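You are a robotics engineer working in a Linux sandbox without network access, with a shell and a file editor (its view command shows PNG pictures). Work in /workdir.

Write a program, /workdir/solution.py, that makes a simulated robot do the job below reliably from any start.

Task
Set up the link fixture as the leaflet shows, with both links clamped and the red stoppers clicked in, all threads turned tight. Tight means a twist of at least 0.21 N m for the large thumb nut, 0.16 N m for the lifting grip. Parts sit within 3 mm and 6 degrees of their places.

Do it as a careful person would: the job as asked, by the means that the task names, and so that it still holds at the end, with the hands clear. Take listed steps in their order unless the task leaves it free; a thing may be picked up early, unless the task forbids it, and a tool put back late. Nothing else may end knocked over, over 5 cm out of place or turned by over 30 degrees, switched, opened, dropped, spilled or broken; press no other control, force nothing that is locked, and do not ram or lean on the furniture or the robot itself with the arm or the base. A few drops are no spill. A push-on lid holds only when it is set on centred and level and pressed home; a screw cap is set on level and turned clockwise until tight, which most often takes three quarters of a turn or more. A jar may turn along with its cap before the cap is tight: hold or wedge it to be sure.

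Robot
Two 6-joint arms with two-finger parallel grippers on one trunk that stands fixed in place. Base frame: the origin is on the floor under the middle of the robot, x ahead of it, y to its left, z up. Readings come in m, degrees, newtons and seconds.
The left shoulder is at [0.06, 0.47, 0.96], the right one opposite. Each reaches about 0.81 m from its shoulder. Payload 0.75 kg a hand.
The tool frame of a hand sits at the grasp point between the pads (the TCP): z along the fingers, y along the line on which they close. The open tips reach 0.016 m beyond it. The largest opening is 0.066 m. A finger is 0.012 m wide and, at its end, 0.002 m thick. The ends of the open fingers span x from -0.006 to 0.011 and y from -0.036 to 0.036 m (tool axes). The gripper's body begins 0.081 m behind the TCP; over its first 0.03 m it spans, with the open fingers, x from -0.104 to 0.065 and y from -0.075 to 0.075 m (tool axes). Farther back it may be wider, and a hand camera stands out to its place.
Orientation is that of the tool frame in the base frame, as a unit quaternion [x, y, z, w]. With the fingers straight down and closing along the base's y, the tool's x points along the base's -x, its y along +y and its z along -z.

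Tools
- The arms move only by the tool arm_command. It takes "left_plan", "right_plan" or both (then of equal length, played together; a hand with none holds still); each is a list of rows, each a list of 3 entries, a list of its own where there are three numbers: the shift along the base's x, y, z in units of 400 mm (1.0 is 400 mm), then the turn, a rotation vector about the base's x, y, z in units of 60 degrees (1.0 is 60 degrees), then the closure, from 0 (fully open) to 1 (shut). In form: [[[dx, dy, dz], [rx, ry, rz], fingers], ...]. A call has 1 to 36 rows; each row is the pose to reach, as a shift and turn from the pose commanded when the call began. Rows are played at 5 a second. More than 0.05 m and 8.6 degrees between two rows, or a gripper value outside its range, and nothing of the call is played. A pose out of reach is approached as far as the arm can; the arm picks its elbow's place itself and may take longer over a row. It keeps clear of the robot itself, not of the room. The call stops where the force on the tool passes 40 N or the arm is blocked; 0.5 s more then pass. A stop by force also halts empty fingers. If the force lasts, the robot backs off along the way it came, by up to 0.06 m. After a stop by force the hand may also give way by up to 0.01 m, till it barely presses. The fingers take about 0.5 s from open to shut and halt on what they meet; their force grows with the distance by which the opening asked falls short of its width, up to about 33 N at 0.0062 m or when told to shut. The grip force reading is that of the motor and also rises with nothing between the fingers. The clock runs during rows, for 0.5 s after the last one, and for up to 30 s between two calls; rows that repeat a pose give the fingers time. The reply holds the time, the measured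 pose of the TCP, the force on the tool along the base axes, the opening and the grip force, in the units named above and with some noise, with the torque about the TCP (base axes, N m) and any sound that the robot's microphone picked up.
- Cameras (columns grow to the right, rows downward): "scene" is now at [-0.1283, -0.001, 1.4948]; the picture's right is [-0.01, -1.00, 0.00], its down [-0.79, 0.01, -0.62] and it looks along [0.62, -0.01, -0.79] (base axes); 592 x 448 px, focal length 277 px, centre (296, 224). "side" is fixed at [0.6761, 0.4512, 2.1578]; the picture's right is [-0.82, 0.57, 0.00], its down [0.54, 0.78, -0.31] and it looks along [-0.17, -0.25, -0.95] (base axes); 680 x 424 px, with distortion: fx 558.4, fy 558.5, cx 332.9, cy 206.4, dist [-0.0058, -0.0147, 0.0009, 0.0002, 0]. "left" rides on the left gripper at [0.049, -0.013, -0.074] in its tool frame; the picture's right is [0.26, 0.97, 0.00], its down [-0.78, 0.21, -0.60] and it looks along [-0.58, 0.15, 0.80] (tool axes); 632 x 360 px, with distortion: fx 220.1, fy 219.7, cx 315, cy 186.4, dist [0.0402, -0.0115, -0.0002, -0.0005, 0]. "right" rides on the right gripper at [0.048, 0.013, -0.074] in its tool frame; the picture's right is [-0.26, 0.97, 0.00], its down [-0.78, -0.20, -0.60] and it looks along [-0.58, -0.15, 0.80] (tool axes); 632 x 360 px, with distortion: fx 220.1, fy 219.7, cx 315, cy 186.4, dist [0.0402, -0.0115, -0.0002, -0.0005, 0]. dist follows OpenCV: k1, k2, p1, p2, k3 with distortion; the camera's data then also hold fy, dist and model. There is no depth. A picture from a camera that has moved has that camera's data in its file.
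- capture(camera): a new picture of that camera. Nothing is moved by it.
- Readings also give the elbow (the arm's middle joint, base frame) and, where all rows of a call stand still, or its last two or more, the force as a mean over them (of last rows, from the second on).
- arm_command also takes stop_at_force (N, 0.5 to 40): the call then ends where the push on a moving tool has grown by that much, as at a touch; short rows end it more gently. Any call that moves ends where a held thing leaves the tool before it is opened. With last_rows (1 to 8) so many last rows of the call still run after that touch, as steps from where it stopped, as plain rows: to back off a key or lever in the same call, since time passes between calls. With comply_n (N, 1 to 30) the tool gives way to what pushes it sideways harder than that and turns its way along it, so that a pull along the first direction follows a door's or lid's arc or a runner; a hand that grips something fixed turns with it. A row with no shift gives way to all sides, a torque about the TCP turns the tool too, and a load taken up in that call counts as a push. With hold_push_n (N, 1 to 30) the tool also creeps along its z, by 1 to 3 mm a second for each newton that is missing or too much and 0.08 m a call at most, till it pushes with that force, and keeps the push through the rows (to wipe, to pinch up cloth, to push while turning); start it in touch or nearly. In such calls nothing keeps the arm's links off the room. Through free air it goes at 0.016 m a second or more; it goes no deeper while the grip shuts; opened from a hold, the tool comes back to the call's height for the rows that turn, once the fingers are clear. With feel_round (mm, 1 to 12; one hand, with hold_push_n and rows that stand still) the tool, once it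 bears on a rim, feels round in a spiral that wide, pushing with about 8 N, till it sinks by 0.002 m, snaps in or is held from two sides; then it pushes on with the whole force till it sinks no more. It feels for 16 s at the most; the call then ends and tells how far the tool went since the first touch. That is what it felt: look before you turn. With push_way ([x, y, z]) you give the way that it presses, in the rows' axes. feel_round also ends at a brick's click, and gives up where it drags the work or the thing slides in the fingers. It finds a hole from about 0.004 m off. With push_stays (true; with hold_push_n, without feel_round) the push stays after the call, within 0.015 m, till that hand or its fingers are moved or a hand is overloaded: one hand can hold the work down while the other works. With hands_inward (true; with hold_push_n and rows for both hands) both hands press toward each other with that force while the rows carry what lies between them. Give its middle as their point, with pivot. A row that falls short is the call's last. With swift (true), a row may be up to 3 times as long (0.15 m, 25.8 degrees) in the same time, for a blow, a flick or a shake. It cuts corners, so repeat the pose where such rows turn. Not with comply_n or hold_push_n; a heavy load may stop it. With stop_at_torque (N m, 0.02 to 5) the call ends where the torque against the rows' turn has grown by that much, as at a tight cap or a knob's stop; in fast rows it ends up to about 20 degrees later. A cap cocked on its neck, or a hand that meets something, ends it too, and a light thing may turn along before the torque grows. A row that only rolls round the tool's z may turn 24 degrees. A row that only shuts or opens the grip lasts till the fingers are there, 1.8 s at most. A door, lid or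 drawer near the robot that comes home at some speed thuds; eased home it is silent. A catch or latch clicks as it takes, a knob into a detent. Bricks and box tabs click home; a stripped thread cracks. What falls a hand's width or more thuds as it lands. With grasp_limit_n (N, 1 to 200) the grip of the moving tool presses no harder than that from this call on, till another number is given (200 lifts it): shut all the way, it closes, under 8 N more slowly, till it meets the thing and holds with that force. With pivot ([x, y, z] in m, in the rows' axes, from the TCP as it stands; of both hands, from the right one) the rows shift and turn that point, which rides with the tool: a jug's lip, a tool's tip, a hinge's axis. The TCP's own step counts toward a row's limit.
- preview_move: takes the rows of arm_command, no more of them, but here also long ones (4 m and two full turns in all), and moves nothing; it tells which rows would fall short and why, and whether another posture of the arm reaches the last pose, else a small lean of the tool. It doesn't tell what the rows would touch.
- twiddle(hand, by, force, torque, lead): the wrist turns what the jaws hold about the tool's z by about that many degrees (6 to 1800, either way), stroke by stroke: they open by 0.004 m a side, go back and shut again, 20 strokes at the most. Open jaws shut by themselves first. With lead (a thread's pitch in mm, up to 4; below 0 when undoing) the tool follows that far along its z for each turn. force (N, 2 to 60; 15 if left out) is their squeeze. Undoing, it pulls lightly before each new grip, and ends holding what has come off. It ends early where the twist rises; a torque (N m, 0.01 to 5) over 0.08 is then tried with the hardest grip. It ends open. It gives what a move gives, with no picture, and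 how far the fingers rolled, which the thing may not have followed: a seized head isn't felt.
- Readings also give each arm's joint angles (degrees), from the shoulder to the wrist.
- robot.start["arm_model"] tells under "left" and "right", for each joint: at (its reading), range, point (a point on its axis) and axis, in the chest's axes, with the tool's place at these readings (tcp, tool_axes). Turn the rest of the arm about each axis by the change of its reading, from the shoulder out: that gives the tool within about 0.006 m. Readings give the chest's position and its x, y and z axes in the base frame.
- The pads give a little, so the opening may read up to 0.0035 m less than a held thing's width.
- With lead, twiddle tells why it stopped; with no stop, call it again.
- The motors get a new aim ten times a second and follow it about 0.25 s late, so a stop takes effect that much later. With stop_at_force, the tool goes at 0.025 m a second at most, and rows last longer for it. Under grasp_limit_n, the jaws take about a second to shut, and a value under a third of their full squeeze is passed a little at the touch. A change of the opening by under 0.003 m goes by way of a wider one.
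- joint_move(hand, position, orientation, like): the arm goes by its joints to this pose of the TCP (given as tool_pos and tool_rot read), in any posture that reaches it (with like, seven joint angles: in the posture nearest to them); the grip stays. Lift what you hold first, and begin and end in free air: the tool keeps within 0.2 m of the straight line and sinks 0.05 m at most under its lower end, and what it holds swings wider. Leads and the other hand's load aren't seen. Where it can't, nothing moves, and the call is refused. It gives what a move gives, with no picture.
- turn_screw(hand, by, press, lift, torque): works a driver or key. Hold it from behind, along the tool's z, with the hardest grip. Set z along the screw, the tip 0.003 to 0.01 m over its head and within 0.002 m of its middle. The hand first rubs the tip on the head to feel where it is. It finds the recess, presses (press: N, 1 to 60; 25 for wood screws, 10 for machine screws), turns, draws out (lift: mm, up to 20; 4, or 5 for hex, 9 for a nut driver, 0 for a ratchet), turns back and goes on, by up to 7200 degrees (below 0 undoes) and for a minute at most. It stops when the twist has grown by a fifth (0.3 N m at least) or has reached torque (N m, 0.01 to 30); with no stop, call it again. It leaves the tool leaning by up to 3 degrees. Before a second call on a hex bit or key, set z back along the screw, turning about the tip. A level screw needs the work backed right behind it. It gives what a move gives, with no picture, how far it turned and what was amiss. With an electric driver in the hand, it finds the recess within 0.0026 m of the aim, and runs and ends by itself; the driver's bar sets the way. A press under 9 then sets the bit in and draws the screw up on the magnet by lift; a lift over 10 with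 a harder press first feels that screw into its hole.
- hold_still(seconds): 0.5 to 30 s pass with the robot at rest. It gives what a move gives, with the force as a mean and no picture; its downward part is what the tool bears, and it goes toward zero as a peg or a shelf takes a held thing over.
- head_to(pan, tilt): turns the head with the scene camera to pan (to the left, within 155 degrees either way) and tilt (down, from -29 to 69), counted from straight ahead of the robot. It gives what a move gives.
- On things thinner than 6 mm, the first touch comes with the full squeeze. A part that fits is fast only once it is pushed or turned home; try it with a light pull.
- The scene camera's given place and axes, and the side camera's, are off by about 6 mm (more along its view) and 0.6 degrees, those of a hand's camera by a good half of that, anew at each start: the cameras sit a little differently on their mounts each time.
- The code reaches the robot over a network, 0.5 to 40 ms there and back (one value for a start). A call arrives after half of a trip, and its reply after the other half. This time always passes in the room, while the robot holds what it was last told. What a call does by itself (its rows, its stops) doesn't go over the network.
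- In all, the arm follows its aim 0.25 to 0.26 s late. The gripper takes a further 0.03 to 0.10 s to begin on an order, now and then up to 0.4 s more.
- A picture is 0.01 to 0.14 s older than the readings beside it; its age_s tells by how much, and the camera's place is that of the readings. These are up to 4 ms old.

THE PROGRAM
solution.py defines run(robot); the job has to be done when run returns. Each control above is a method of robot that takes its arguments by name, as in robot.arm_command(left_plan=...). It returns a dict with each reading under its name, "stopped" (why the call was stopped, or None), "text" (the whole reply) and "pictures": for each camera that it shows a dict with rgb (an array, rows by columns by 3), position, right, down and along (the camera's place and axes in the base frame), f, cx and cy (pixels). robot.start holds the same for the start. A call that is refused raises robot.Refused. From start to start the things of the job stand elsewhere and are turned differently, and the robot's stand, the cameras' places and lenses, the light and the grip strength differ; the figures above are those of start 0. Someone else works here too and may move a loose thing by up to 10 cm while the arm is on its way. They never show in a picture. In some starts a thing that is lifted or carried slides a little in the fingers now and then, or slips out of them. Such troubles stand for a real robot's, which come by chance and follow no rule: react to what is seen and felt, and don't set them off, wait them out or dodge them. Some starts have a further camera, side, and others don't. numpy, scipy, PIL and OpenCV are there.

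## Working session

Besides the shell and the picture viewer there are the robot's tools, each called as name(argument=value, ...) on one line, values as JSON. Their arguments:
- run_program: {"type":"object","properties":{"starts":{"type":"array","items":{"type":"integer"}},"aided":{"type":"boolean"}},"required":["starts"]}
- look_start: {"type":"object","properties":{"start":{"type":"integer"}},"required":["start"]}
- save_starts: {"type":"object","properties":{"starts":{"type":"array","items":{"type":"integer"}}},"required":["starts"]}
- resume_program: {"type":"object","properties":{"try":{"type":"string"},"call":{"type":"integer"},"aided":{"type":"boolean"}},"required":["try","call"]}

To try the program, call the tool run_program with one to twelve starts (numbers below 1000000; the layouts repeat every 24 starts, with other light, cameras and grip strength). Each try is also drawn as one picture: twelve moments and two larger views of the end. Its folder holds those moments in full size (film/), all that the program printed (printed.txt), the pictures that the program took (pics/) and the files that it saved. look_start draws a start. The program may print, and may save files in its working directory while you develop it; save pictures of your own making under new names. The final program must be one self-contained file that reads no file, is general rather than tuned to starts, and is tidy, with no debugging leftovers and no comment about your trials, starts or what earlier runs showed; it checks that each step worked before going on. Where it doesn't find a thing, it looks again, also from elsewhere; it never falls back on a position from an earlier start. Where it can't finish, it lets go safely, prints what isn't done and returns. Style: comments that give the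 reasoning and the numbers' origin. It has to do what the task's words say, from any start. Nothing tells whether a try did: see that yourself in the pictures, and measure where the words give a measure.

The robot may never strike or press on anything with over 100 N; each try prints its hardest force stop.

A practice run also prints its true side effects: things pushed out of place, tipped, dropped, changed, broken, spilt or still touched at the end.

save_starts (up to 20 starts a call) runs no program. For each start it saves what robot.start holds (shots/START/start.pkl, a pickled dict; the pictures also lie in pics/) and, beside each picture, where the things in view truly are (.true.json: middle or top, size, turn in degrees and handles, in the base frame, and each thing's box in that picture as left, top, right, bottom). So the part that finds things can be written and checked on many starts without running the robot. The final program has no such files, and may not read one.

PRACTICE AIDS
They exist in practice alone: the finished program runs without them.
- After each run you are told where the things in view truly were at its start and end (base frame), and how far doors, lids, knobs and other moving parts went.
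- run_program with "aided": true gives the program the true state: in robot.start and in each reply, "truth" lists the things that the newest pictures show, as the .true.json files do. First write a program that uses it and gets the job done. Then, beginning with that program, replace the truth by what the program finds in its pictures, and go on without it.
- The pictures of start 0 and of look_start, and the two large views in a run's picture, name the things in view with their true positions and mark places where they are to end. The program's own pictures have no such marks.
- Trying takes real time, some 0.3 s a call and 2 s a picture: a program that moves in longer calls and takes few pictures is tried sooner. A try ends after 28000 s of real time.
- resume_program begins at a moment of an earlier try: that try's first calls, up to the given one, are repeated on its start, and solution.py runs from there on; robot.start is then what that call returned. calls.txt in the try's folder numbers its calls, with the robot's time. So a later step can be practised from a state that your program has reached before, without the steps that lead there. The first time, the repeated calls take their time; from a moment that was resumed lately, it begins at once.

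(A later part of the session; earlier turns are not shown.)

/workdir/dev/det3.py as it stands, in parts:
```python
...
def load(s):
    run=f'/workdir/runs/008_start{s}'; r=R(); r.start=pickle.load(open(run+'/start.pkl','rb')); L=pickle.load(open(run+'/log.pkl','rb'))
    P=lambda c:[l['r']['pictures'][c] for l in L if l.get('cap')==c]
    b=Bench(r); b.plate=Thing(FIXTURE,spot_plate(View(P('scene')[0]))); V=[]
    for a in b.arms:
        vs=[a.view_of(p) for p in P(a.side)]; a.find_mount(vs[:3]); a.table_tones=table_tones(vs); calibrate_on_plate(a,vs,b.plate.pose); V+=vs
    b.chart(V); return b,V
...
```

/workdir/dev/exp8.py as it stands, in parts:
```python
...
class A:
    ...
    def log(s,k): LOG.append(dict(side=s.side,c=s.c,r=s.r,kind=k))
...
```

```bash
cd /workdir && cat src/g_plate.py src/h_find.py src/i_plan.py src/j_bench.py
```

```text
# ----------------------------------------------------------------------------
# Finding the plate. It is the yardstick against which both arms are calibrated.
# ----------------------------------------------------------------------------

def pixel_grid(view, stride):
    return np.mgrid[:view.size[0]:stride, :view.size[1]:stride].reshape(2, -1).T


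def table_tones(views):
    """The table's tones in one camera: most of what lies round the table's middle is table."""
    tones = []
    for view in views:
        pixels = pixel_grid(view, 6)
        x, y, _ = on_level(view.pose, view.rays(pixels), TABLE).T
        column, row = pixels[(np.abs(x - 530) < 170) & (np.abs(y) < 520)].T
        tones.append(view.tones[row, column][~view.covered(view.blockers, 3)[row, column]])
    return np.median(np.vstack(tones), axis=0)


def spot_plate(view):
    """The plate's rough pose from the largest blue patch on the table, or None."""
    _, red, blue = np.moveaxis(view.tones, -1, 0)
    count, labels = cv2.connectedComponents(np.uint8((blue - red > 0.3) & (blue > -0.05)))
    best, best_miss = None, 0.3
    for label in 1 + np.argsort(-np.bincount(labels.ravel(), minlength=count)[1:])[:6]:
        pixels = np.argwhere(labels == label)[:, ::-1]
        points = on_level(view.pose, view.rays(pixels), PLATE_TOP - PLATE_SIZE[2] / 2)
        centre, sides, angle = cv2.minAreaRect(np.float32(points[:, :2]))
        miss = np.abs(np.log((np.sort(sides) + 1) / PLATE_SIZE[:2])).max()
        if miss < best_miss:
            yaw = wrap(angle + 90 * (sides[0] > sides[1]), 180)
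            best, best_miss = shift(*centre, PLATE_TOP) @ turn(z=yaw), miss
    return best


def align_by_colour(arm, views, plate):
    """A first calibration, good to a few pixels: blue must fall on the plate, green beside it."""
    clues = []
    for view in views:
        pixels = pixel_grid(view, 4)
        colours, fingers = (image[pixels[:, 1], pixels[:, 0]] for image in
                            (colour_classes(view), view.covered(view.blockers, 3)))
        rays = view.rays(pixels)
        near = np.linalg.norm(on_level(view.pose, rays, TABLE) - plate[:3, 3], axis=1) < 260
        used = np.isin(colours, (BLUE, GREEN)) & near & ~fingers
        clues.append((view.joints, rays[used], np.where(colours[used] == BLUE, 1, -1)))
    free = [3, 4, 5, 8, 9, 13]  # the wrist's zeros, and the plate's place as this arm sees it

    def misfit(values):
        arm.errors[free] = values
        misses = []
        for joints, rays, signs in clues:
            camera = inverse(plate) @ arm.true_pose(joints) @ arm.mount
            points = on_level(camera, rays, -PLATE_SIZE[2] / 2)[:, :2]
            outside = np.max(np.abs(points) - np.array(PLATE_SIZE[:2]) / 2, axis=1) - 5
            misses.append(np.maximum(signs * outside, 0))
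        return np.concatenate([*misses, values / arm.ERROR_SIZES[free]])

    arm.errors[free] = least_squares(misfit, arm.errors[free], loss="cauchy", f_scale=8,
                                     x_scale=arm.ERROR_SIZES[free], ftol=1e-3, max_nfev=30).x


def calibrate_on_plate(arm, views, plate):
    """Calibrate the arm from its views of the plate; tells how many of them showed it."""
    align_by_colour(arm, views, plate)
    for reaches in ((7, 5, 4, 3, 2, 1.4, 1, 0.8), (2, 1.4, 1, 0.8)):
        arm.sightings = []
        for view in views:
            arm.aim_view(view)
            fit = Fit(PLATE, [view], plate, view.pose, (4, 4, 4, 1, 1, 1), reaches=reaches)
            if fit.match > 0.45 and fit.share > 0.45:
                arm.sightings.append((view.joints, plate @ inverse(fit.pose) @ view.tool))
        if arm.sightings:
            arm.calibrate()
    for view in views:
        arm.aim_view(view)
    return len(arm.sightings)


# ----------------------------------------------------------------------------
# Finding the loose things. Many views vote on the colour of each cell of the
# space over the table; templates propose things there, and edge fits judge them.
# ----------------------------------------------------------------------------

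CELL = 3.0
LAYER = 5.0  # the cells' height; eleven layers hold the tallest part


def colour_classes(view):
    """Each pixel's material, from its tones against the table's in the same camera."""
    light, red, blue = np.moveaxis(view.tones - view.arm.table_tones, -1, 0)
    grey = red > 0.085  # the table is short of red by 0.17
    return np.select([red > 0.55, blue < -0.72, (blue < -0.18) & (red > 0.03), blue - red > 0.3,
                      light < np.where(grey, -0.45, -1.15), grey],
                     [RED, YELLOW, BRASS, BLUE, DARK, PALE], GREEN)


def steepness(view, points):
    """How much a view counts at these points: near and steep ones count most."""
    rays = view.pose[:3, 3] - points
    return (100 * rays[..., 2] / np.sum(rays * rays, axis=-1)) ** 2


class Votes:
    """shares[layer, i, j, colour]: how many of the views see that colour in that cell."""

    def __init__(self, views, low, high, floor, layers=11):
        self.low, self.floor = np.array(low, float), floor
        self.places = np.moveaxis(np.mgrid[low[0]:high[0]:CELL, low[1]:high[1]:CELL], 0, -1)
        sums = np.zeros((layers, *self.places.shape[:2], 7), np.float32)
        for view in views:
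            free = ~view.covered(view.blockers, 3)
            image = np.float32(np.eye(7)[colour_classes(view)] * free[..., None])
            for layer, total in enumerate(sums):
                points = np.insert(self.places, 2, floor + layer * LAYER, axis=-1)
                total += sample(image, view.project(points)) * steepness(view, points)[..., None]
        self.shares = sums / (sums.sum(-1, keepdims=True) + 1e-3)

    def proposals(self, kind, rest, allowed):
        """The allowed cells where a thing may rest like this, as (score, pose) pairs."""
        places, layers, colours, weights = template(kind, rest)
        hub = np.argmin(np.linalg.norm(places, axis=1))
        cells = np.argwhere(allowed & (self.shares[layers[hub], ..., colours[hub]] > 0.25))
        if kind is RACK:
            cells = cells[np.all(cells % 2 == 0, axis=1)]
        upright = abs(rest[2, 2]) > 0.99
        yaws = [0] if upright and not kind.fold else np.arange(0, 360 / max(kind.fold, 1), 10)
        scores = np.zeros((len(yaws), len(cells)))
        for score, yaw in zip(scores, yaws):
            steps = np.int32(np.round(places @ turn(z=yaw)[:2, :2].T / CELL))
            i, j = np.moveaxis((cells[:, None] + steps).clip(0, np.array(self.places.shape[:2]) - 1),
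                               -1, 0)
            score[:] = self.shares[layers, i, j, colours] @ weights
        found = []
        for _ in range(kind.count + 2):
            if scores.max(initial=0) < 0.25:
                break
            yaw, cell = np.unravel_index(scores.argmax(), scores.shape)
            place = self.places[tuple(cells[cell])]
            # Which end is which shows better in the edges, so both ways are proposed.
            for flip in (0, 180) if len(yaws) == 36 else (0,):
                found.append((scores.max(), shift(*place, self.floor) @ turn(z=yaws[yaw] + flip) @ rest))
            scores[:, np.linalg.norm(cells - cells[cell], axis=1) * CELL < kind.shape.radius] = 0
        return found


def template(kind, rest):
    """Cells on a thing's top, where its colour should be, and round it, where it shouldn't."""
    stride = max(2.0, kind.shape.radius / 12)
    steps = np.arange(-18, 19) * stride
    places = np.stack(np.meshgrid(steps, steps), -1).reshape(-1, 2)
    tops = []
    for planes in kind.shape.planes:
        planes = planes @ inverse(rest)
        rise = planes[:, 2] + 1e-9
        cut = -(places @ planes[:, :2].T + planes[:, 3]) / rise
        top, bottom = cut[:, rise > 0].min(1), cut[:, rise < 0].max(1)
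        tops.append(np.where(top > bottom, top, 0))
    top, piece = np.max(tops, axis=0), np.argmax(tops, axis=0)
    inside = np.flatnonzero(top > 0)
    distances = np.linalg.norm(places[:, None] - places[inside], axis=-1)
    nearest = inside[distances.argmin(1)]
    around = np.flatnonzero((distances.min(1) > 3.9) & (distances.min(1) <= 4 + stride))
    used = np.r_[inside, around]
    weights = np.r_[np.full(len(inside), 1 / len(inside)), np.full(len(around), -1 / len(around))]
    return (places[used], np.int32(np.round(top[nearest[used]] / LAYER)).clip(0, 10),
            kind.colours[piece[nearest[used]]], weights)


def best_views(views, point, blockers):
    showing = [view for view in views if view.shows(point[None], blockers)[0]]
    return sorted(showing, key=lambda view: -steepness(view, point))[:4]


def fit_resting(kind, pose, views, blockers, start=None):
    """Fit a thing that lies still: it may be a little elsewhere, but hardly higher or tilted."""
    middle = apply(pose, kind.shape.middle)
    nearest = min([np.linalg.norm(view.pose[:3, 3] - middle) for view in views], default=300)
    first = max(3, 700 / nearest)  # 3 mm, in pixels
    fit = Fit(kind.shape, views, pose, shift(*middle), (4, 4, 1, 0.4, 0.4, 8), blockers, start,
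              reaches=(first, 0.7 * first, 2, 1.4, 1, 0.8))
    fit.merit = fit.match - 0.01 * fit.step[2] ** 2
    return fit


def find_things(views, votes, wanted, known, on_table):
    """The things of the wanted kinds (one entry for each) that these views show."""
    blockers = [(thing.shape, thing.pose) for thing in known]
    judged = []
    for kind in dict.fromkeys(wanted):
        for rest in kind.rests:
            for score, pose in votes.proposals(kind, rest, on_table):
                showing = best_views(views, apply(pose, kind.shape.middle), blockers)
                fit = fit_resting(kind, pose, showing, blockers)
                if fit.match > 0.25:
                    judged.append((score + fit.merit + 0.1 * (rest is kind.rests[0]),
                                   Thing(kind, fit.pose)))
    wanted, found = list(wanted), []
    for merit, thing in sorted(judged, key=lambda entry: -entry[0]):
        if merit > 0.75 and thing.kind in wanted and not any(
                overlap(thing, other) for other in [*known, *found]):
            wanted.remove(thing.kind)
            found.append(thing)
            thing.merit = merit, max([m for m, t in judged if t is not thing and overlap(t, thing)], default=0)  #DBG
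    return found


def overlap(thing, other):
    """Whether two things would share space, or one would hover over the other."""
    if np.linalg.norm((thing.middle - other.middle)[:2]) < 12 and other.kind in PARTS:
        return True
    return any(a.distance(apply(b.pose, [b.shape.middle, *b.shape.points[::5]])) < -2.5
               for a, b in ((thing, other), (other, thing)))


# ----------------------------------------------------------------------------
# Planning. The plate is too far for upright fingers, so the hand leans about
# the line on which it closes. Where no one grasp suits both ends of a part's
# way, the part is set down in between: to change hands, heading or its upper side.
# ----------------------------------------------------------------------------

OPEN_BY = (14.0, 9.0, 6.0)  # how much wider than the part the fingers open, as room allows


def upright(pose):
    return pose[2, 2] > 0.95


def twins(kind, pose):
    """The turns about its own axis that leave a thing looking the same and its grips level."""
    stride = 360 / kind.fold if kind.fold else 10 if abs(pose[2, 2]) > 0.95 else 180
    return hinge(2, np.arange(0, 360, stride))


class Grasp:
    """An arm's hold on a kind of part; tool is the tool's pose in the part's frame."""

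    def __init__(self, arm, kind, grip, lean):
        self.arm, self.grip, self.lean = arm, grip, lean
        self.tool = grip @ turn(y=180 - lean) @ shift(*-np.array(kind.pad))
        self.width = np.ptp(apply(inverse(grip), kind.shape.corners)[:, 1])


def strain(arm, tools):
    """The cost of these tool poses: endless outside the joints' ranges, least when easy."""
    waist, _, elbow, forearm, wrist, roll = np.moveaxis(arm.joints_to(tools), -1, 0)
    reach = np.maximum(arm.reach_to(tools), arm.reach_to(raised(tools, 35)))
    lean = np.degrees(np.arctan2(-tools[..., 2, 0], -tools[..., 2, 2]))
    # A straight wrist is singular; beyond 50 degrees of lean the body hangs under the fingers.
    possible = ((reach < REACH - 2) & (elbow < 135) & (wrist > 20) & (wrist < 120)
                & (np.abs(waist) < 100) & (np.abs(forearm) < 100) & (np.abs(roll) < 165)
                & (np.abs(lean) < 52) & (np.abs(tools[..., 2, 1]) < 0.1))
    cost = ((lean - 15) / 30) ** 2 + (roll / 130) ** 2 + (np.maximum(reach - 565, 0) / 40) ** 2
    return np.where(possible, cost, np.inf)


def clearance(tool, gap, obstacles):
    """The room that the hand has at this pose and on its way down to it.

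    Faces that lie just under the fingertips don't count: the height is held by touch.
    """
    points = apply(tool, hand_points(gap))
    lowest = points[:, 2].min()
    if min([lowest - TABLE, *(thing.distance(points) for thing in obstacles)]) < -0.5:
        return -1.0
    points[:, 2] = np.maximum(points[:, 2], apply(tool, FINGER_TIP)[:, 2].min() + 8)
    swept = np.vstack([points + height * UP for height in (0, 12, 30, 70)])
    return min([apply(tool, BODY)[:, 2].min() - TABLE,
                *(thing.distance(swept) for thing in obstacles)])


def crowding(room):
    return np.inf if room < 1.5 else max(0.0, 7 - room) ** 2 / 12


class Handling:
    """A grasp on a part that lies at one of its stations, in the given pose."""

    def __init__(self, station, pose, grasp, cost):
        self.station, self.pose, self.grasp, self.cost = station, pose, grasp, cost
        self.checked = False


def cheapest_chain(handlings, goal):
    """The cheapest row of pick, put, pick, put ... that leads from station 0 to goal."""
    stations = {0: (0.0, [])}
    for _ in range(4):
        held = {}
        for pick in handlings:
            cost, chain = stations.get(pick.station, (np.inf, None))
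            cost += pick.cost + 2.5  # each further grasp is a risk of its own
            if cost < held.get(pick.grasp, (np.inf,))[0]:
                held[pick.grasp] = cost, [*chain, pick]
        for put in handlings:
            cost, chain = held.get(put.grasp, (np.inf, None))
            if cost + put.cost < stations.get(put.station, (np.inf,))[0]:
                stations[put.station] = cost + put.cost, [*chain, put]
    return stations.get(goal, (np.inf, None))


def plan_way(arms, thing, goal, spots, obstacles):
    """The cost and the handlings that bring a thing to the goal pose, by way of these spots."""
    kind = thing.kind
    stations = [thing.pose, goal]
    for rest in kind.rests[:1] if upright(thing.pose) else kind.rests:
        round_about = not kind.fold and abs(rest[2, 2]) > 0.95
        for yaw in [0] if round_about else np.arange(0, 360 / max(kind.fold, 1), 20):
            stations += [shift(*spot, TABLE) @ turn(z=yaw) @ rest for spot in spots]
    leans = range(-50, 51, 5) if upright(thing.pose) else range(-180, 180, 5)
    handlings = []
    for arm in arms:
        grasps = [Grasp(arm, kind, grip, lean) for grip in kind.grips for lean in leans]
        tools = np.array([grasp.tool for grasp in grasps])
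        off_middle = np.array([abs(grasp.grip[0, 3]) for grasp in grasps]) / 60
        for station, pose in enumerate(stations):
            poses = pose @ twins(kind, pose)
            costs = strain(arm, poses[:, None] @ tools) + off_middle
            handlings += [Handling(station, poses[i], grasps[j], costs[i, j])
                          for i, j in np.argwhere(np.isfinite(costs))]
    # Room is slow to reckon, so only the handlings of the best chain so far are checked.
    while True:
        cost, chain = cheapest_chain(handlings, 1)
        unchecked = [handling for handling in chain or () if not handling.checked]
        if not unchecked:
            return cost, chain
        for handling in unchecked:
            handling.checked = True
            handling.cost += crowding(clearance(handling.pose @ handling.grasp.tool,
                                                handling.grasp.width + OPEN_BY[-1], obstacles))


# ----------------------------------------------------------------------------
# The bench: what is where, and the looks that keep this up to date.
# ----------------------------------------------------------------------------

class Trouble(Exception):
    """A step didn't work out; the hands are free to try again."""


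# Where each hand looks from, as (heading, radius, height, lean, yaw) from the left shoulder;
# mirrored for the right. Together they show each place on the table from three sides or more.
SURVEY = [(2, 360, -10, -10, 0), (-28, 370, -10, -5, 0), (-56, 420, -10, 0, 0),
          (-58, 540, -10, 5, 20), (-42, 560, -10, 10, 0), (-22, 530, -10, 5, 0),
          (0, 510, -10, 0, 0), (2, 470, -10, 0, -70), (-14, 540, -10, 0, -105),
          (-38, 540, -20, 0, -105), (-60, 560, -10, 10, 70), (-25, 450, -10, 5, 75)]
PARKED = (0, 320, 30, 0, 0)


def post(arm, heading, radius, height, lean, yaw):
    return (arm.base @ turn(z=heading * arm.outward) @ shift(radius, 0, height)
            @ turn(z=yaw * arm.outward) @ turn(y=180 - lean))


def largest_patch(mask):
    count, labels = cv2.connectedComponents(np.uint8(mask))
    return labels == 1 + np.argmax(np.bincount(labels.ravel(), minlength=max(count, 2))[1:])


def square(side):
    return np.ones((round(side / CELL) // 2 * 2 + 1,) * 2)


class Bench:
    def __init__(self, robot):
        self.robot = robot
        self.arms = [Arm(robot, side) for side in ("left", "right")]
        self.things = []
        self.plate = None
        self.working = None

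    @property
    def loose(self):
        return [thing for thing in self.things if thing.kind in PARTS and not thing.seat]

    def others(self, thing):
        return [other for other in self.things if other is not thing]

    def blockers(self, thing):
        return [(other.shape, other.pose) for other in self.others(thing)]

    def engage(self, arm):
        """Only one arm is out over the table at a time; the other waits before its shoulder."""
        if self.working not in (None, arm):
            self.working.travel(post(self.working, *PARKED))
        self.working = arm

    def look_from(self, arm, poses):
        self.engage(arm)
        views = []
        for pose in poses:
            arm.travel(arm.aloft(pose), gap=WIDEST)
            views.append(arm.look())
        return views

    def find_plate(self):
        for pan, tilt in ((0, 50), (15, 42), (-15, 42)):
            self.robot.head_to(pan=pan, tilt=tilt)
            pose = spot_plate(View(self.robot.capture(camera="scene")["pictures"]["scene"]))
            if pose is not None:
                return Thing(FIXTURE, pose)
        raise Trouble("the fixture plate wasn't seen")

    def survey(self):
        """Calibrate both arms on the plate, and find all that is on the table."""
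        for arm in self.arms:
            arm.sync()
            arm.travel(post(arm, *PARKED), gap=WIDEST)
        self.plate = self.find_plate()
        views = []
        for arm in self.arms:
            # Low, leaning looks at the plate add the postures in which the work is done.
            over = raised(self.plate.pose @ shift(-40, 70 * arm.outward), 95)
            heading = bearing((over - arm.base)[:2, 3])
            close = [over @ turn(z=heading + yaw) @ turn(y=180 - lean)
                     for yaw, lean in ((35, 30), (0, 12), (-35, 30))]
            own = self.look_from(arm, [post(arm, *place) for place in SURVEY] + close)
            arm.find_mount(own[:3])
            arm.table_tones = table_tones(own[:len(SURVEY)])
            if calibrate_on_plate(arm, own, self.plate.pose) < 3:
                raise Trouble(f"the {arm.side} hand's camera didn't make out the plate")
            views += own
        self.chart(views)

    def chart(self, views):
        """Make out the table, the leaflet and all loose things from the survey's views."""
        votes = Votes(views, (250, -620), (880, 760), TABLE)
        green = votes.shares[0, ..., GREEN] > 0.5
        self.table_edge = cv2.convexHull(np.float32(votes.places[largest_patch(green)]))
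        on_table = self.on_table(votes.places, 10)
        behind = votes.places[..., 0] > self.plate.middle[0] + PLATE_SIZE[0] / 2 + 35
        bulky = cv2.morphologyEx(np.uint8(on_table & behind & ~green), cv2.MORPH_OPEN, square(40))
        self.things = [self.plate]
        if bulky.any():
            # The leaflet is 250 mm high and leans back by more than 50 mm.
            foot = cv2.boxPoints(cv2.minAreaRect(np.float32(votes.places[largest_patch(bulky)])))
            self.fence("leaflet", [(x + lean, y, TABLE + z) for x, y in foot
                                   for lean, z in ((0, 0), (50, 260))])
        # A wall may stand a hand's breadth beside the table.
        self.fence("wall", box(1200, 200, 0, 1500) + (600, self.table_edge[..., 1].max() + 120, 0))
        wanted = [kind for kind in PARTS for _ in range(kind.count) if kind is not WASHER]
        for thing in find_things(views, votes, [RACK, FULL_STAND, *wanted], self.things,
                                 on_table & (bulky == 0)):
            if thing.kind is FULL_STAND:
                self.things += [Thing(WASHER, thing.pose @ peg) for peg in STAND_PEGS]
                thing = Thing(STAND, thing.pose)
            self.things.append(thing)

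    def fence(self, name, corners):
        self.things.append(Thing(Kind(name, 1, Shape([corners], spacing=100), PALE, 1), np.eye(4)))
        for arm in self.arms:
            arm.fences.append(self.things[-1])

    def on_table(self, places, margin):
        sides = ConvexHull(self.table_edge[:, 0]).equations
        return np.max(places @ sides[:, :2].T + sides[:, 2], axis=-1) < -margin

    def free_spots(self, thing):
        """Some roomy places on the table, well apart, where a part can wait."""
        places = np.mgrid[300:620:15.0, -400:560:15.0].reshape(2, -1).T
        places = places[self.on_table(places, thing.shape.radius + 20)]
        room = np.min([other.shape.distance(apply(inverse(other.pose), np.insert(places, 2, z, axis=1)))
                       for other in self.others(thing) for z in (TABLE + 6, TABLE + 18)], axis=0)
        farthest = np.max([np.linalg.norm(places - arm.base[:2, 3], axis=1) for arm in self.arms],
                          axis=0)
        room -= thing.shape.radius
        liking = np.where(room > 8, np.minimum(room, 45) - 0.1 * farthest, -np.inf)
        spots = []
        while len(spots) < 6 and liking.max(initial=-np.inf) > -np.inf:
            spots.append(places[liking.argmax()])
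            liking[np.linalg.norm(places - spots[-1], axis=1) < 80] = -np.inf
        return spots

    def plan(self, thing, seat):
        return plan_way(self.arms, thing, self.plate.pose @ seat.pose, self.free_spots(thing),
                        self.others(thing))
```

```bash
cd /workdir && cat dev/lib.py dev/mont.py dev/det3.py; cat dev/exp8.py; ls runs/008_start3 runs/008_start3/* | head -60
```

```text
import glob,pickle,json,sys,time
for _f in sorted(glob.glob('/workdir/src/[a-y]_*.py')): exec(compile(open(_f).read(),_f,'exec'),globals())
np.set_printoptions(precision=2,suppress=True,linewidth=200)
def overlay(view,items,scale=2,crop=None,rot=True,blockers=()):
    im=view.rgb.clip(0,255).astype(np.uint8)
    im=(255*(im/255.)**0.7).astype(np.uint8)
    im=cv2.resize(im,None,fx=scale,fy=scale,interpolation=cv2.INTER_CUBIC)
    cols=[(255,0,255),(0,255,255),(255,0,0),(0,255,0),(255,255,0)]
    for i,(s,T) in enumerate(items):
        t=Trace(view,s,T,blockers)
        for p in t.pixels: cv2.circle(im,tuple(np.round(((p+0.5)*scale-0.5)*16).astype(int)),10,cols[i%5],-1,cv2.LINE_AA,4)
    if crop is not None:
        x0,y0,x1,y1=(np.array(crop).astype(int)*scale).astype(int); M=np.float32([[1,0,-x0],[0,1,-y0]]); im=cv2.warpAffine(im,M,(int(x1-x0),int(y1-y0)))
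    return np.ascontiguousarray(im[::-1,::-1]) if rot else im
from mont import mont
import sys
from PIL import Image, ImageDraw
def mont(files,out,cols=2,scale=1,rot=0,crop=None):
    ims=[]
    for f in files:
        im=Image.open(f).convert('RGB') if isinstance(f,str) else Image.fromarray(f)
        if crop: im=im.crop(crop)
        if rot: im=im.rotate(rot,expand=True)
        if scale!=1: im=im.resize((int(im.width*scale),int(im.height*scale)),Image.LANCZOS)
        if isinstance(f,str): ImageDraw.Draw(im).text((2,2),f.split('/')[-1],fill=(255,255,0))
        ims.append(im)
    w=max(i.width for i in ims); h=max(i.height for i in ims)
    W=Image.new('RGB',(w*cols,h*((len(ims)+cols-1)//cols)))
    for i,im in enumerate(ims): W.paste(im,(w*(i%cols),h*(i//cols)))
    W.save(out)
from lib import *
class R: pass
def load(s):
    run=f'/workdir/runs/008_start{s}'; r=R(); r.start=pickle.load(open(run+'/start.pkl','rb')); L=pickle.load(open(run+'/log.pkl','rb'))
    P=lambda c:[l['r']['pictures'][c] for l in L if l.get('cap')==c]
    b=Bench(r); b.plate=Thing(FIXTURE,spot_plate(View(P('scene')[0]))); V=[]
    for a in b.arms:
        vs=[a.view_of(p) for p in P(a.side)]; a.find_mount(vs[:3]); a.table_tones=table_tones(vs); calibrate_on_plate(a,vs,b.plate.pose); V+=vs
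    b.chart(V); return b,V
if __name__=='__main__':
  for s in map(int,sys.argv[1:]):
    t=time.time(); b,V=load(s); print(s,len(b.loose),round(time.time()-t,1),' | '.join('%s %d %d t%d %.2f/%.2f'%(th.kind.name[-6:],*th.middle[:2],angle_between(th.pose[:3,2],UP),*th.merit) for th in b.things if hasattr(th,'merit') and (th.merit[0]<1.1 or th.merit[0]-th.merit[1]<0.1 or not upright(th.pose))))
    for seat in SEATS:
        t=time.time(); c=[(b.plan(th,seat),th) for th in b.loose if th.kind is seat.kind]
        if not c: continue
        (cost,ch),th=min(c,key=lambda e:e[0][0]); th.seat=seat; th.pose=b.plate.pose@seat.pose
        print('%s %.1f %s (%.0fs);'%(seat.kind.name[-5:],cost,ch and ' '.join('%s%d'%(h.grasp.arm.side[0],h.grasp.lean) for h in ch[::2]),time.time()-t),end=' ',flush=True)
    print()
import pickle,time
LOG=[]
DOWN=turn(y=180)
def aim(heading,radius,z,lean,yaw=0):
    return turn(z=heading)@shift(radius,0,z)@turn(z=yaw)@turn(y=180-lean)
class A:
    def __init__(s,robot,side):
        s.robot=robot; s.side=side; s.sg=1 if side=='left' else -1; s.B=shift(60,470*s.sg,960); s.jm(aim(0,320,30,0))
    def jm(s,P):
        T=s.B@P; s.r=s.robot.joint_move(hand=s.side,position=list(T[:3,3]/1000),orientation=list(Rotation.from_matrix(T[:3,:3]).as_quat())); s.c=joints_for(P); s.log('jm')
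    def log(s,k): LOG.append(dict(side=s.side,c=s.c,r=s.r,kind=k))
    def go(s,c,step=40,ang=7.5,hold=1,kind='go',**kw):
        for n in range(1,35):
            P=pose_of(s.c+np.linspace(0,1,n+1)[:,None]*(c-s.c))
            d=np.array([step_of(inverse(a)@b) for a,b in zip(P,P[1:])])
            if np.linalg.norm(d[:,:3],axis=1).max()<step and np.linalg.norm(d[:,3:],axis=1).max()<ang: break
        rows=[[list((p[:3,3]-P[0][:3,3])/400),list(rotation_vector(p@inverse(P[0]))/60),0.] for p in P[1:]]
        s.r=s.robot.arm_command(**{s.side+'_plan':rows+rows[-1:]*hold},**kw); s.c=c; s.log(kind)
    def cap(s,cam=None): LOG.append(dict(cap=cam or s.side,r=s.robot.capture(camera=cam or s.side)))
def run(robot):
    t0=time.time(); arms=[A(robot,s) for s in ('left','right')]; arms[0].cap('scene')
    rng=np.random.default_rng(int(robot.start['left_tool_pos'][0]*1e4))
    for a in arms:
        for h,r,z,lean,yaw in ((0,330,-10,5,0),(-28,340,-10,5,0),(-55,400,-10,5,0),(-58,540,-10,5,20),(-42,560,-10,10,0),(-22,530,-10,10,0),(2,520,-10,10,0),(8,480,-10,10,-70),(-15,560,-10,0,-110),(-40,600,-10,0,-110),(-60,580,-10,10,70),(-25,450,-10,10,75)):
            if a.sg<0: h-=4
            a.go(joints_for(aim(h*a.sg,r-10*(r>590),z,lean,yaw*a.sg)),step=90,ang=16,swift=True); a.cap()
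        for i in range(7):
            while True:
                P=aim(a.sg*rng.uniform(-60,-25),rng.uniform(330,700),rng.uniform(-75,-55),rng.uniform(-20,45),rng.uniform(-70,70)); q=joints_for(P)
                if q[2]>32 and 22<q[4]<120 and P[0,3]<560: break
            a.go(joints_for(shift(z=40)@P),step=90,ang=16,swift=True,kind='far')
            a.go(joints_for(P),step=15,kind='down'); a.go(joints_for(shift(z=-5)@P),step=3,kind='down2'); a.go(joints_for(shift(z=50)@P),step=20,kind='up')
        a.go(joints_for(aim(0,320,30,0)))
    pickle.dump(LOG,open('log.pkl','wb')); pickle.dump(robot.start,open('start.pkl','wb')); print('wall',t0,time.time()-t0)
runs/008_start3/calls.txt
runs/008_start3/film.png
runs/008_start3/log.pkl
runs/008_start3/printed.txt
runs/008_start3/solution.py
runs/008_start3/start.pkl

runs/008_start3:
calls.txt
film
film.png
log.pkl
pics
printed.txt
solution.py
start.pkl

runs/008_start3/film:
00_0s.png
01_9s.png
02_21s.png
03_33s.png
04_45s.png
05_56s.png
06_62s.png
07_74s.png
08_86s.png
09_96s.png
10_108s.png
11_120s.png

runs/008_start3/pics:
000_left.json
000_left.png
000_right.json
000_right.png
000_scene.json
000_scene.png
000_side.json
000_side.png
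003_scene.json
003_scene.png
005_left.json
005_left.png
007_left.json
007_left.png
009_left.json
009_left.png
011_left.json
011_left.png
014_left.json
014_left.png
016_left.json
016_left.png
018_left.json
018_left.png
020_left.json
020_left.png
023_left.json
023_left.png
```

View /workdir/start0/pics/000_scene.png

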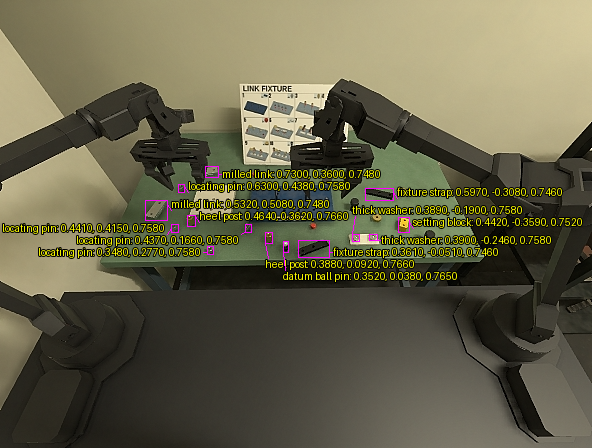

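View /workdir/pics/leaflet.png

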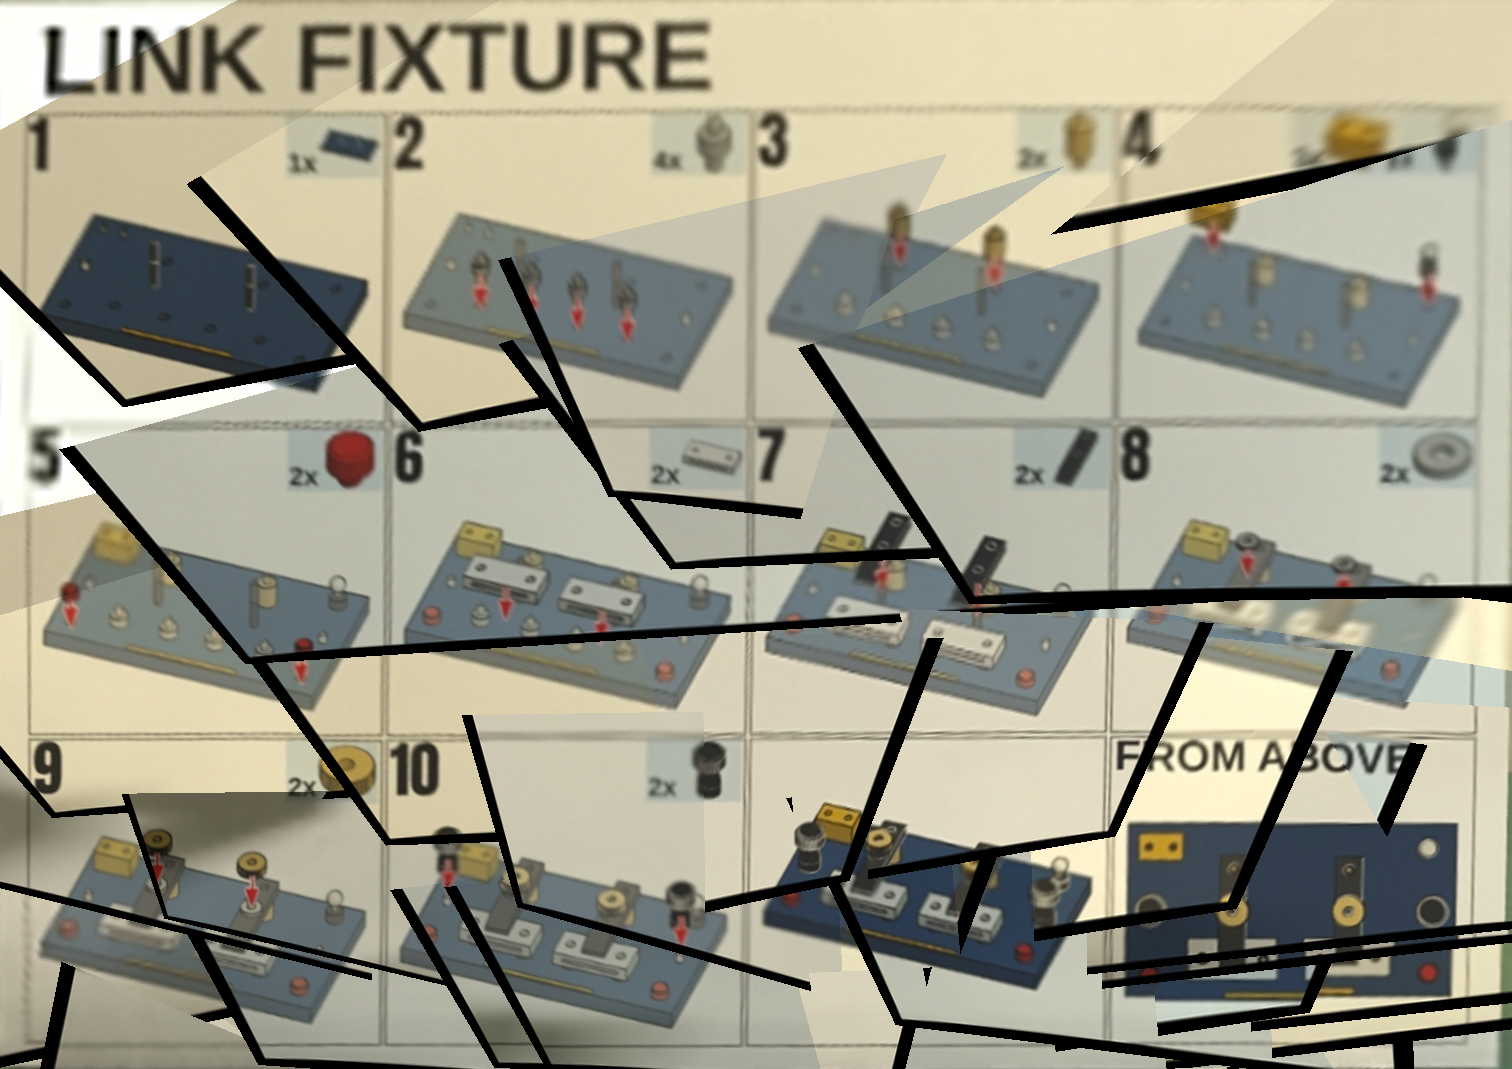

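```bash
cd /workdir && cat dev/o1.txt dev/o2.txt; head -c 1500 runs/008_start3/calls.txt; ls runs; python -c "
import pickle
L=pickle.load(open('runs/008_start3/log.pkl','rb'))
print(L[5]['r']['text'] if 'text' in L[5]['r'] else L[5]['r'].keys())
print(L[5]['r'].keys())
"
```

```text
3 19 11.5 g grip 666 -213 t0 1.07/0.00 | ng pin 429 226 t0 1.06/0.00
g pin 2.5 l15 (0s); g pin 2.5 l15 (0s); g pin 3.1 l25 (0s); g pin 2.5 l15 (0s);  post 4.8 l40 (0s);  post 4.4 l40 (0s); block 2.8 l20 (0s); opper 2.5 r15 (0s); opper 2.6 l10 (0s); link 3.6 l20 (0s); link 3.4 l0 (0s); strap 7.3 r20 l35 (0s); strap 5.7 r15 l15 (0s); asher 3.4 l30 (0s); asher 5.0 r15 l15 (0s); b nut 3.7 r30 (0s); b nut 5.0 r15 l15 (0s);  grip 2.7 r20 (0s);  grip 5.2 r25 l15 (0s); 
6 20 11.7 ng pin 569 208 t89 1.19/1.14 | strap 405 -184 t0 1.11/1.02 | ll pin 683 99 t0 0.98/0.59
g pin 2.8 l25 (1s); g pin 2.6 l15 (1s); g pin 4.7 l35 (1s); g pin 11.8 l100 l50 (1s);  post 4.0 r35 (0s);  post 3.3 l30 (0s); block 5.5 r15 l25 (0s); l pin 9.1 l40 r25 (0s); opper 4.6 l40 (0s); opper 2.5 l15 (0s); link 5.4 l30 (0s); link 3.6 l10 (0s); strap 4.3 r30 (1s); strap 6.7 r20 l25 (0s); asher 2.9 r25 (0s); asher 5.2 r15 l20 (0s); b nut 2.9 r25 (0s); b nut 3.0 l25 (0s);  grip 2.5 r15 (0s);  grip 5.0 r15 l15 (0s); 
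8 20 11.2 topper 413 263 t179 1.47/1.00 | mb nut 452 -190 t0 1.09/0.61
g pin 2.5 l15 (1s); g pin 2.5 l15 (1s); g pin 2.7 l10 (1s); g pin 3.7 l30 (0s);  post 2.5 l15 (0s);  post 3.5 l30 (0s); block 3.1 l20 (0s); l pin 3.6 l25 (0s); opper 2.5 l15 (16s); opper inf None (16s); link 3.2 l0 (0s); link 3.4 l0 (0s); strap 2.8 l10 (0s); strap inf None (0s); asher 2.5 l15 (0s); asher 2.6 l20 (0s); b nut 5.0 r15 l15 (0s); b nut 5.0 r15 l15 (0s);  grip 2.5 l15 (0s);  grip 2.7 l25 (0s); 
12 20 11.8 strap 669 -157 t0 1.15/1.09 | l post 527 483 t89 1.02/0.95
g pin 2.6 l20 (0s); g pin 2.5 l15 (0s); g pin 3.5 l25 (0s); g pin 3.6 l30 (0s);  post 4.5 l40 (0s);  post 7.9 l50 (0s); block 5.2 r10 l20 (0s); l pin 6.1 l25 r30 (0s); opper 3.3 l30 (0s); opper 2.5 l15 (0s); link 3.8 r25 (0s); link 3.3 l0 (0s); strap 5.4 r40 (0s); strap inf None (0s); asher 3.8 r30 (0s); asher 5.0 r15 l15 (0s); b nut 3.1 l30 (0s); b nut 5.1 r10 l15 (0s);  grip 2.6 r20 (0s);  grip 3.7 l35 (0s); 
14 20 11.8 ng pin 701 117 t0 1.04/0.00
g pin 2.9 l20 (0s); g pin 2.5 l15 (0s); g pin 4.3 l40 (0s); g pin 6.3 l50 (0s);  post 4.0 r35 (1s);  post 3.2 l25 (0s); block 5.8 r10 l25 (0s); l pin 6.1 l30 r25 (0s); opper 4.8 l40 (0s); opper 2.6 l10 (0s); link 5.7 l30 (0s); link 3.5 l15 (0s); strap 4.2 r30 (0s); strap 4.0 l20 (0s); asher 2.9 r25 (0s); asher 5.1 r15 l20 (0s); b nut 3.3 r25 (0s); b nut 5.2 r10 l20 (0s);  grip 2.5 r15 (0s);  grip 5.1 r10 l15 (0s); 
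20 19 11.1 l post 691 263 t89 1.13/1.07 |  block 380 -164 t0 0.81/0.72
g pin 2.8 l25 (1s); g pin 2.5 l15 (0s); g pin 4.1 l30 (0s); g pin 2.6 l10 (0s);  post 6.3 l15 r35 (1s);  post 11.7 l115 l50 (1s); block 5.7 l45 (0s); opper 4.6 l40 (0s); opper 2.6 l10 (0s); link 3.7 r20 (0s); link 4.0 l20 (0s); strap 7.1 r-20 (0s); strap 5.8 r15 l25 (0s); asher 2.9 r25 (0s); asher 5.1 r15 l20 (0s); b nut 2.9 r25 (0s); b nut 5.1 r15 l20 (0s);  grip 2.5 r15 (0s);  grip 5.0 r15 l15 (0s); 
1 1.6 s joint_move
2 3.3 s joint_move
3 3.3 s capture
4 4.2 s arm_command
5 4.2 s capture
6 5.4 s arm_command
7 5.4 s capture
8 6.7 s arm_command
9 6.7 s capture
10 7.8 s arm_command
11 7.8 s capture
12 8.9 s arm_command
13 8.9 s capture
14 10.2 s arm_command
15 10.2 s capture
16 11.8 s arm_command
17 11.8 s capture
18 13.5 s arm_command
19 13.5 s capture
20 15.3 s arm_command
21 15.3 s capture
22 16.8 s arm_command
23 16.8 s capture
24 19.7 s arm_command
25 19.7 s capture
26 21.2 s arm_command
27 21.2 s capture
28 22.9 s arm_command
29 24.3 s arm_command
30 25.4 s arm_command
31 26.7 s arm_command
32 27.6 s arm_command
33 28.9 s arm_command
34 30.0 s arm_command
35 31.3 s arm_command
36 33.0 s arm_command
37 34.4 s arm_command
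38 35.5 s arm_command
39 36.8 s arm_command
40 38.5 s arm_command
41 39.8 s arm_command
42 40.9 s arm_command
43 42.2 s arm_command
44 44.8 s arm_command
45 46.1 s arm_command
46 47.2 s arm_command
47 48.5 s arm_command
48 50.6 s arm_command
49 51.9 s arm_command
50 53.0 s arm_command
51 54.3 s arm_command
52 56.2 s arm_command
53 57.6 s arm_command
54 58.7 s arm_command
55 60.0 s arm_command
56 62.5 s arm_command
57 63.4 s arm_command
58 63.4 s capture
59 64.5 s arm_command
60 64.5 s capture
61 65.9 s arm_command
62 65.9 s capture
63 67.0 s arm_command
64 67.0 s capture
65 68.1 s arm_command
66 68.1 s capture
67 69.4 s arm_command
68 69.4 s capture
69 70.8 s arm_command
70 70.8 s capture
71 72.5 s arm_command
72 72.5 s capture
73 74.3 s arm_command
74003_start0
004_start0
004_start5
004_start9
005_start0
005_start17
005_start5
005_start9
006_start0
006_start5
007_start0
007_start9
008_start12
008_start14
008_start20
008_start3
008_start6
008_start8
time_s: 5.4
left_tool_pos: [0.3628, 0.3105, 0.9452]
left_tool_rot: [0.242, 0.97, -0.01, 0.036]
left_force: [-2.2, 1.4, -1.3]
left_torque: [-0.02, -0.09, 0.0]
left_finger_gap: 0.066
left_grip_force: 0.0
left_joint angles: [27.7, -1.6, 0.0, 114.6, 0.2, 62.7, -0.5]
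left_elbow: [0.1063, 0.4458, 1.2611]
right_tool_pos: [0.3805, -0.4695, 0.981]
right_tool_rot: [0.002, 1.0, 0.001, -0.017]
right_force: [2.6, 0.7, 0.9]
right_torque: [0.0, 0.01, 0.02]
right_finger_gap: 0.066
right_grip_force: 0.1
right_joint angles: [0.1, -3.9, 0.0, 109.9, 0.1, 76.0, 0.2]
right_elbow: [0.097, -0.473, 1.2628]
left joints allow a turn about the tool's z of: [170.0, -170.0]
chest position: [0.0, -0.0, 0.96]
chest axes: [[1.0, 0.0, 0.0], [0.0, 1.0, 0.0], [0.0, 0.0, 1.0]]
head pan, tilt: [5.8, 50.1]
dict_keys(['stopped', 'text', 'time_s', 'left_tool_pos', 'left_tool_rot', 'left_force', 'left_torque', 'left_finger_gap', 'left_grip_force', 'left_joint angles', 'left_elbow', 'right_tool_pos', 'right_tool_rot', 'right_force', 'right_torque', 'right_finger_gap', 'right_grip_force', 'right_joint angles', 'right_elbow', "left joints allow a turn about the tool's z of", 'chest position', 'chest axes', 'head pan, tilt', 'pictures'])
```

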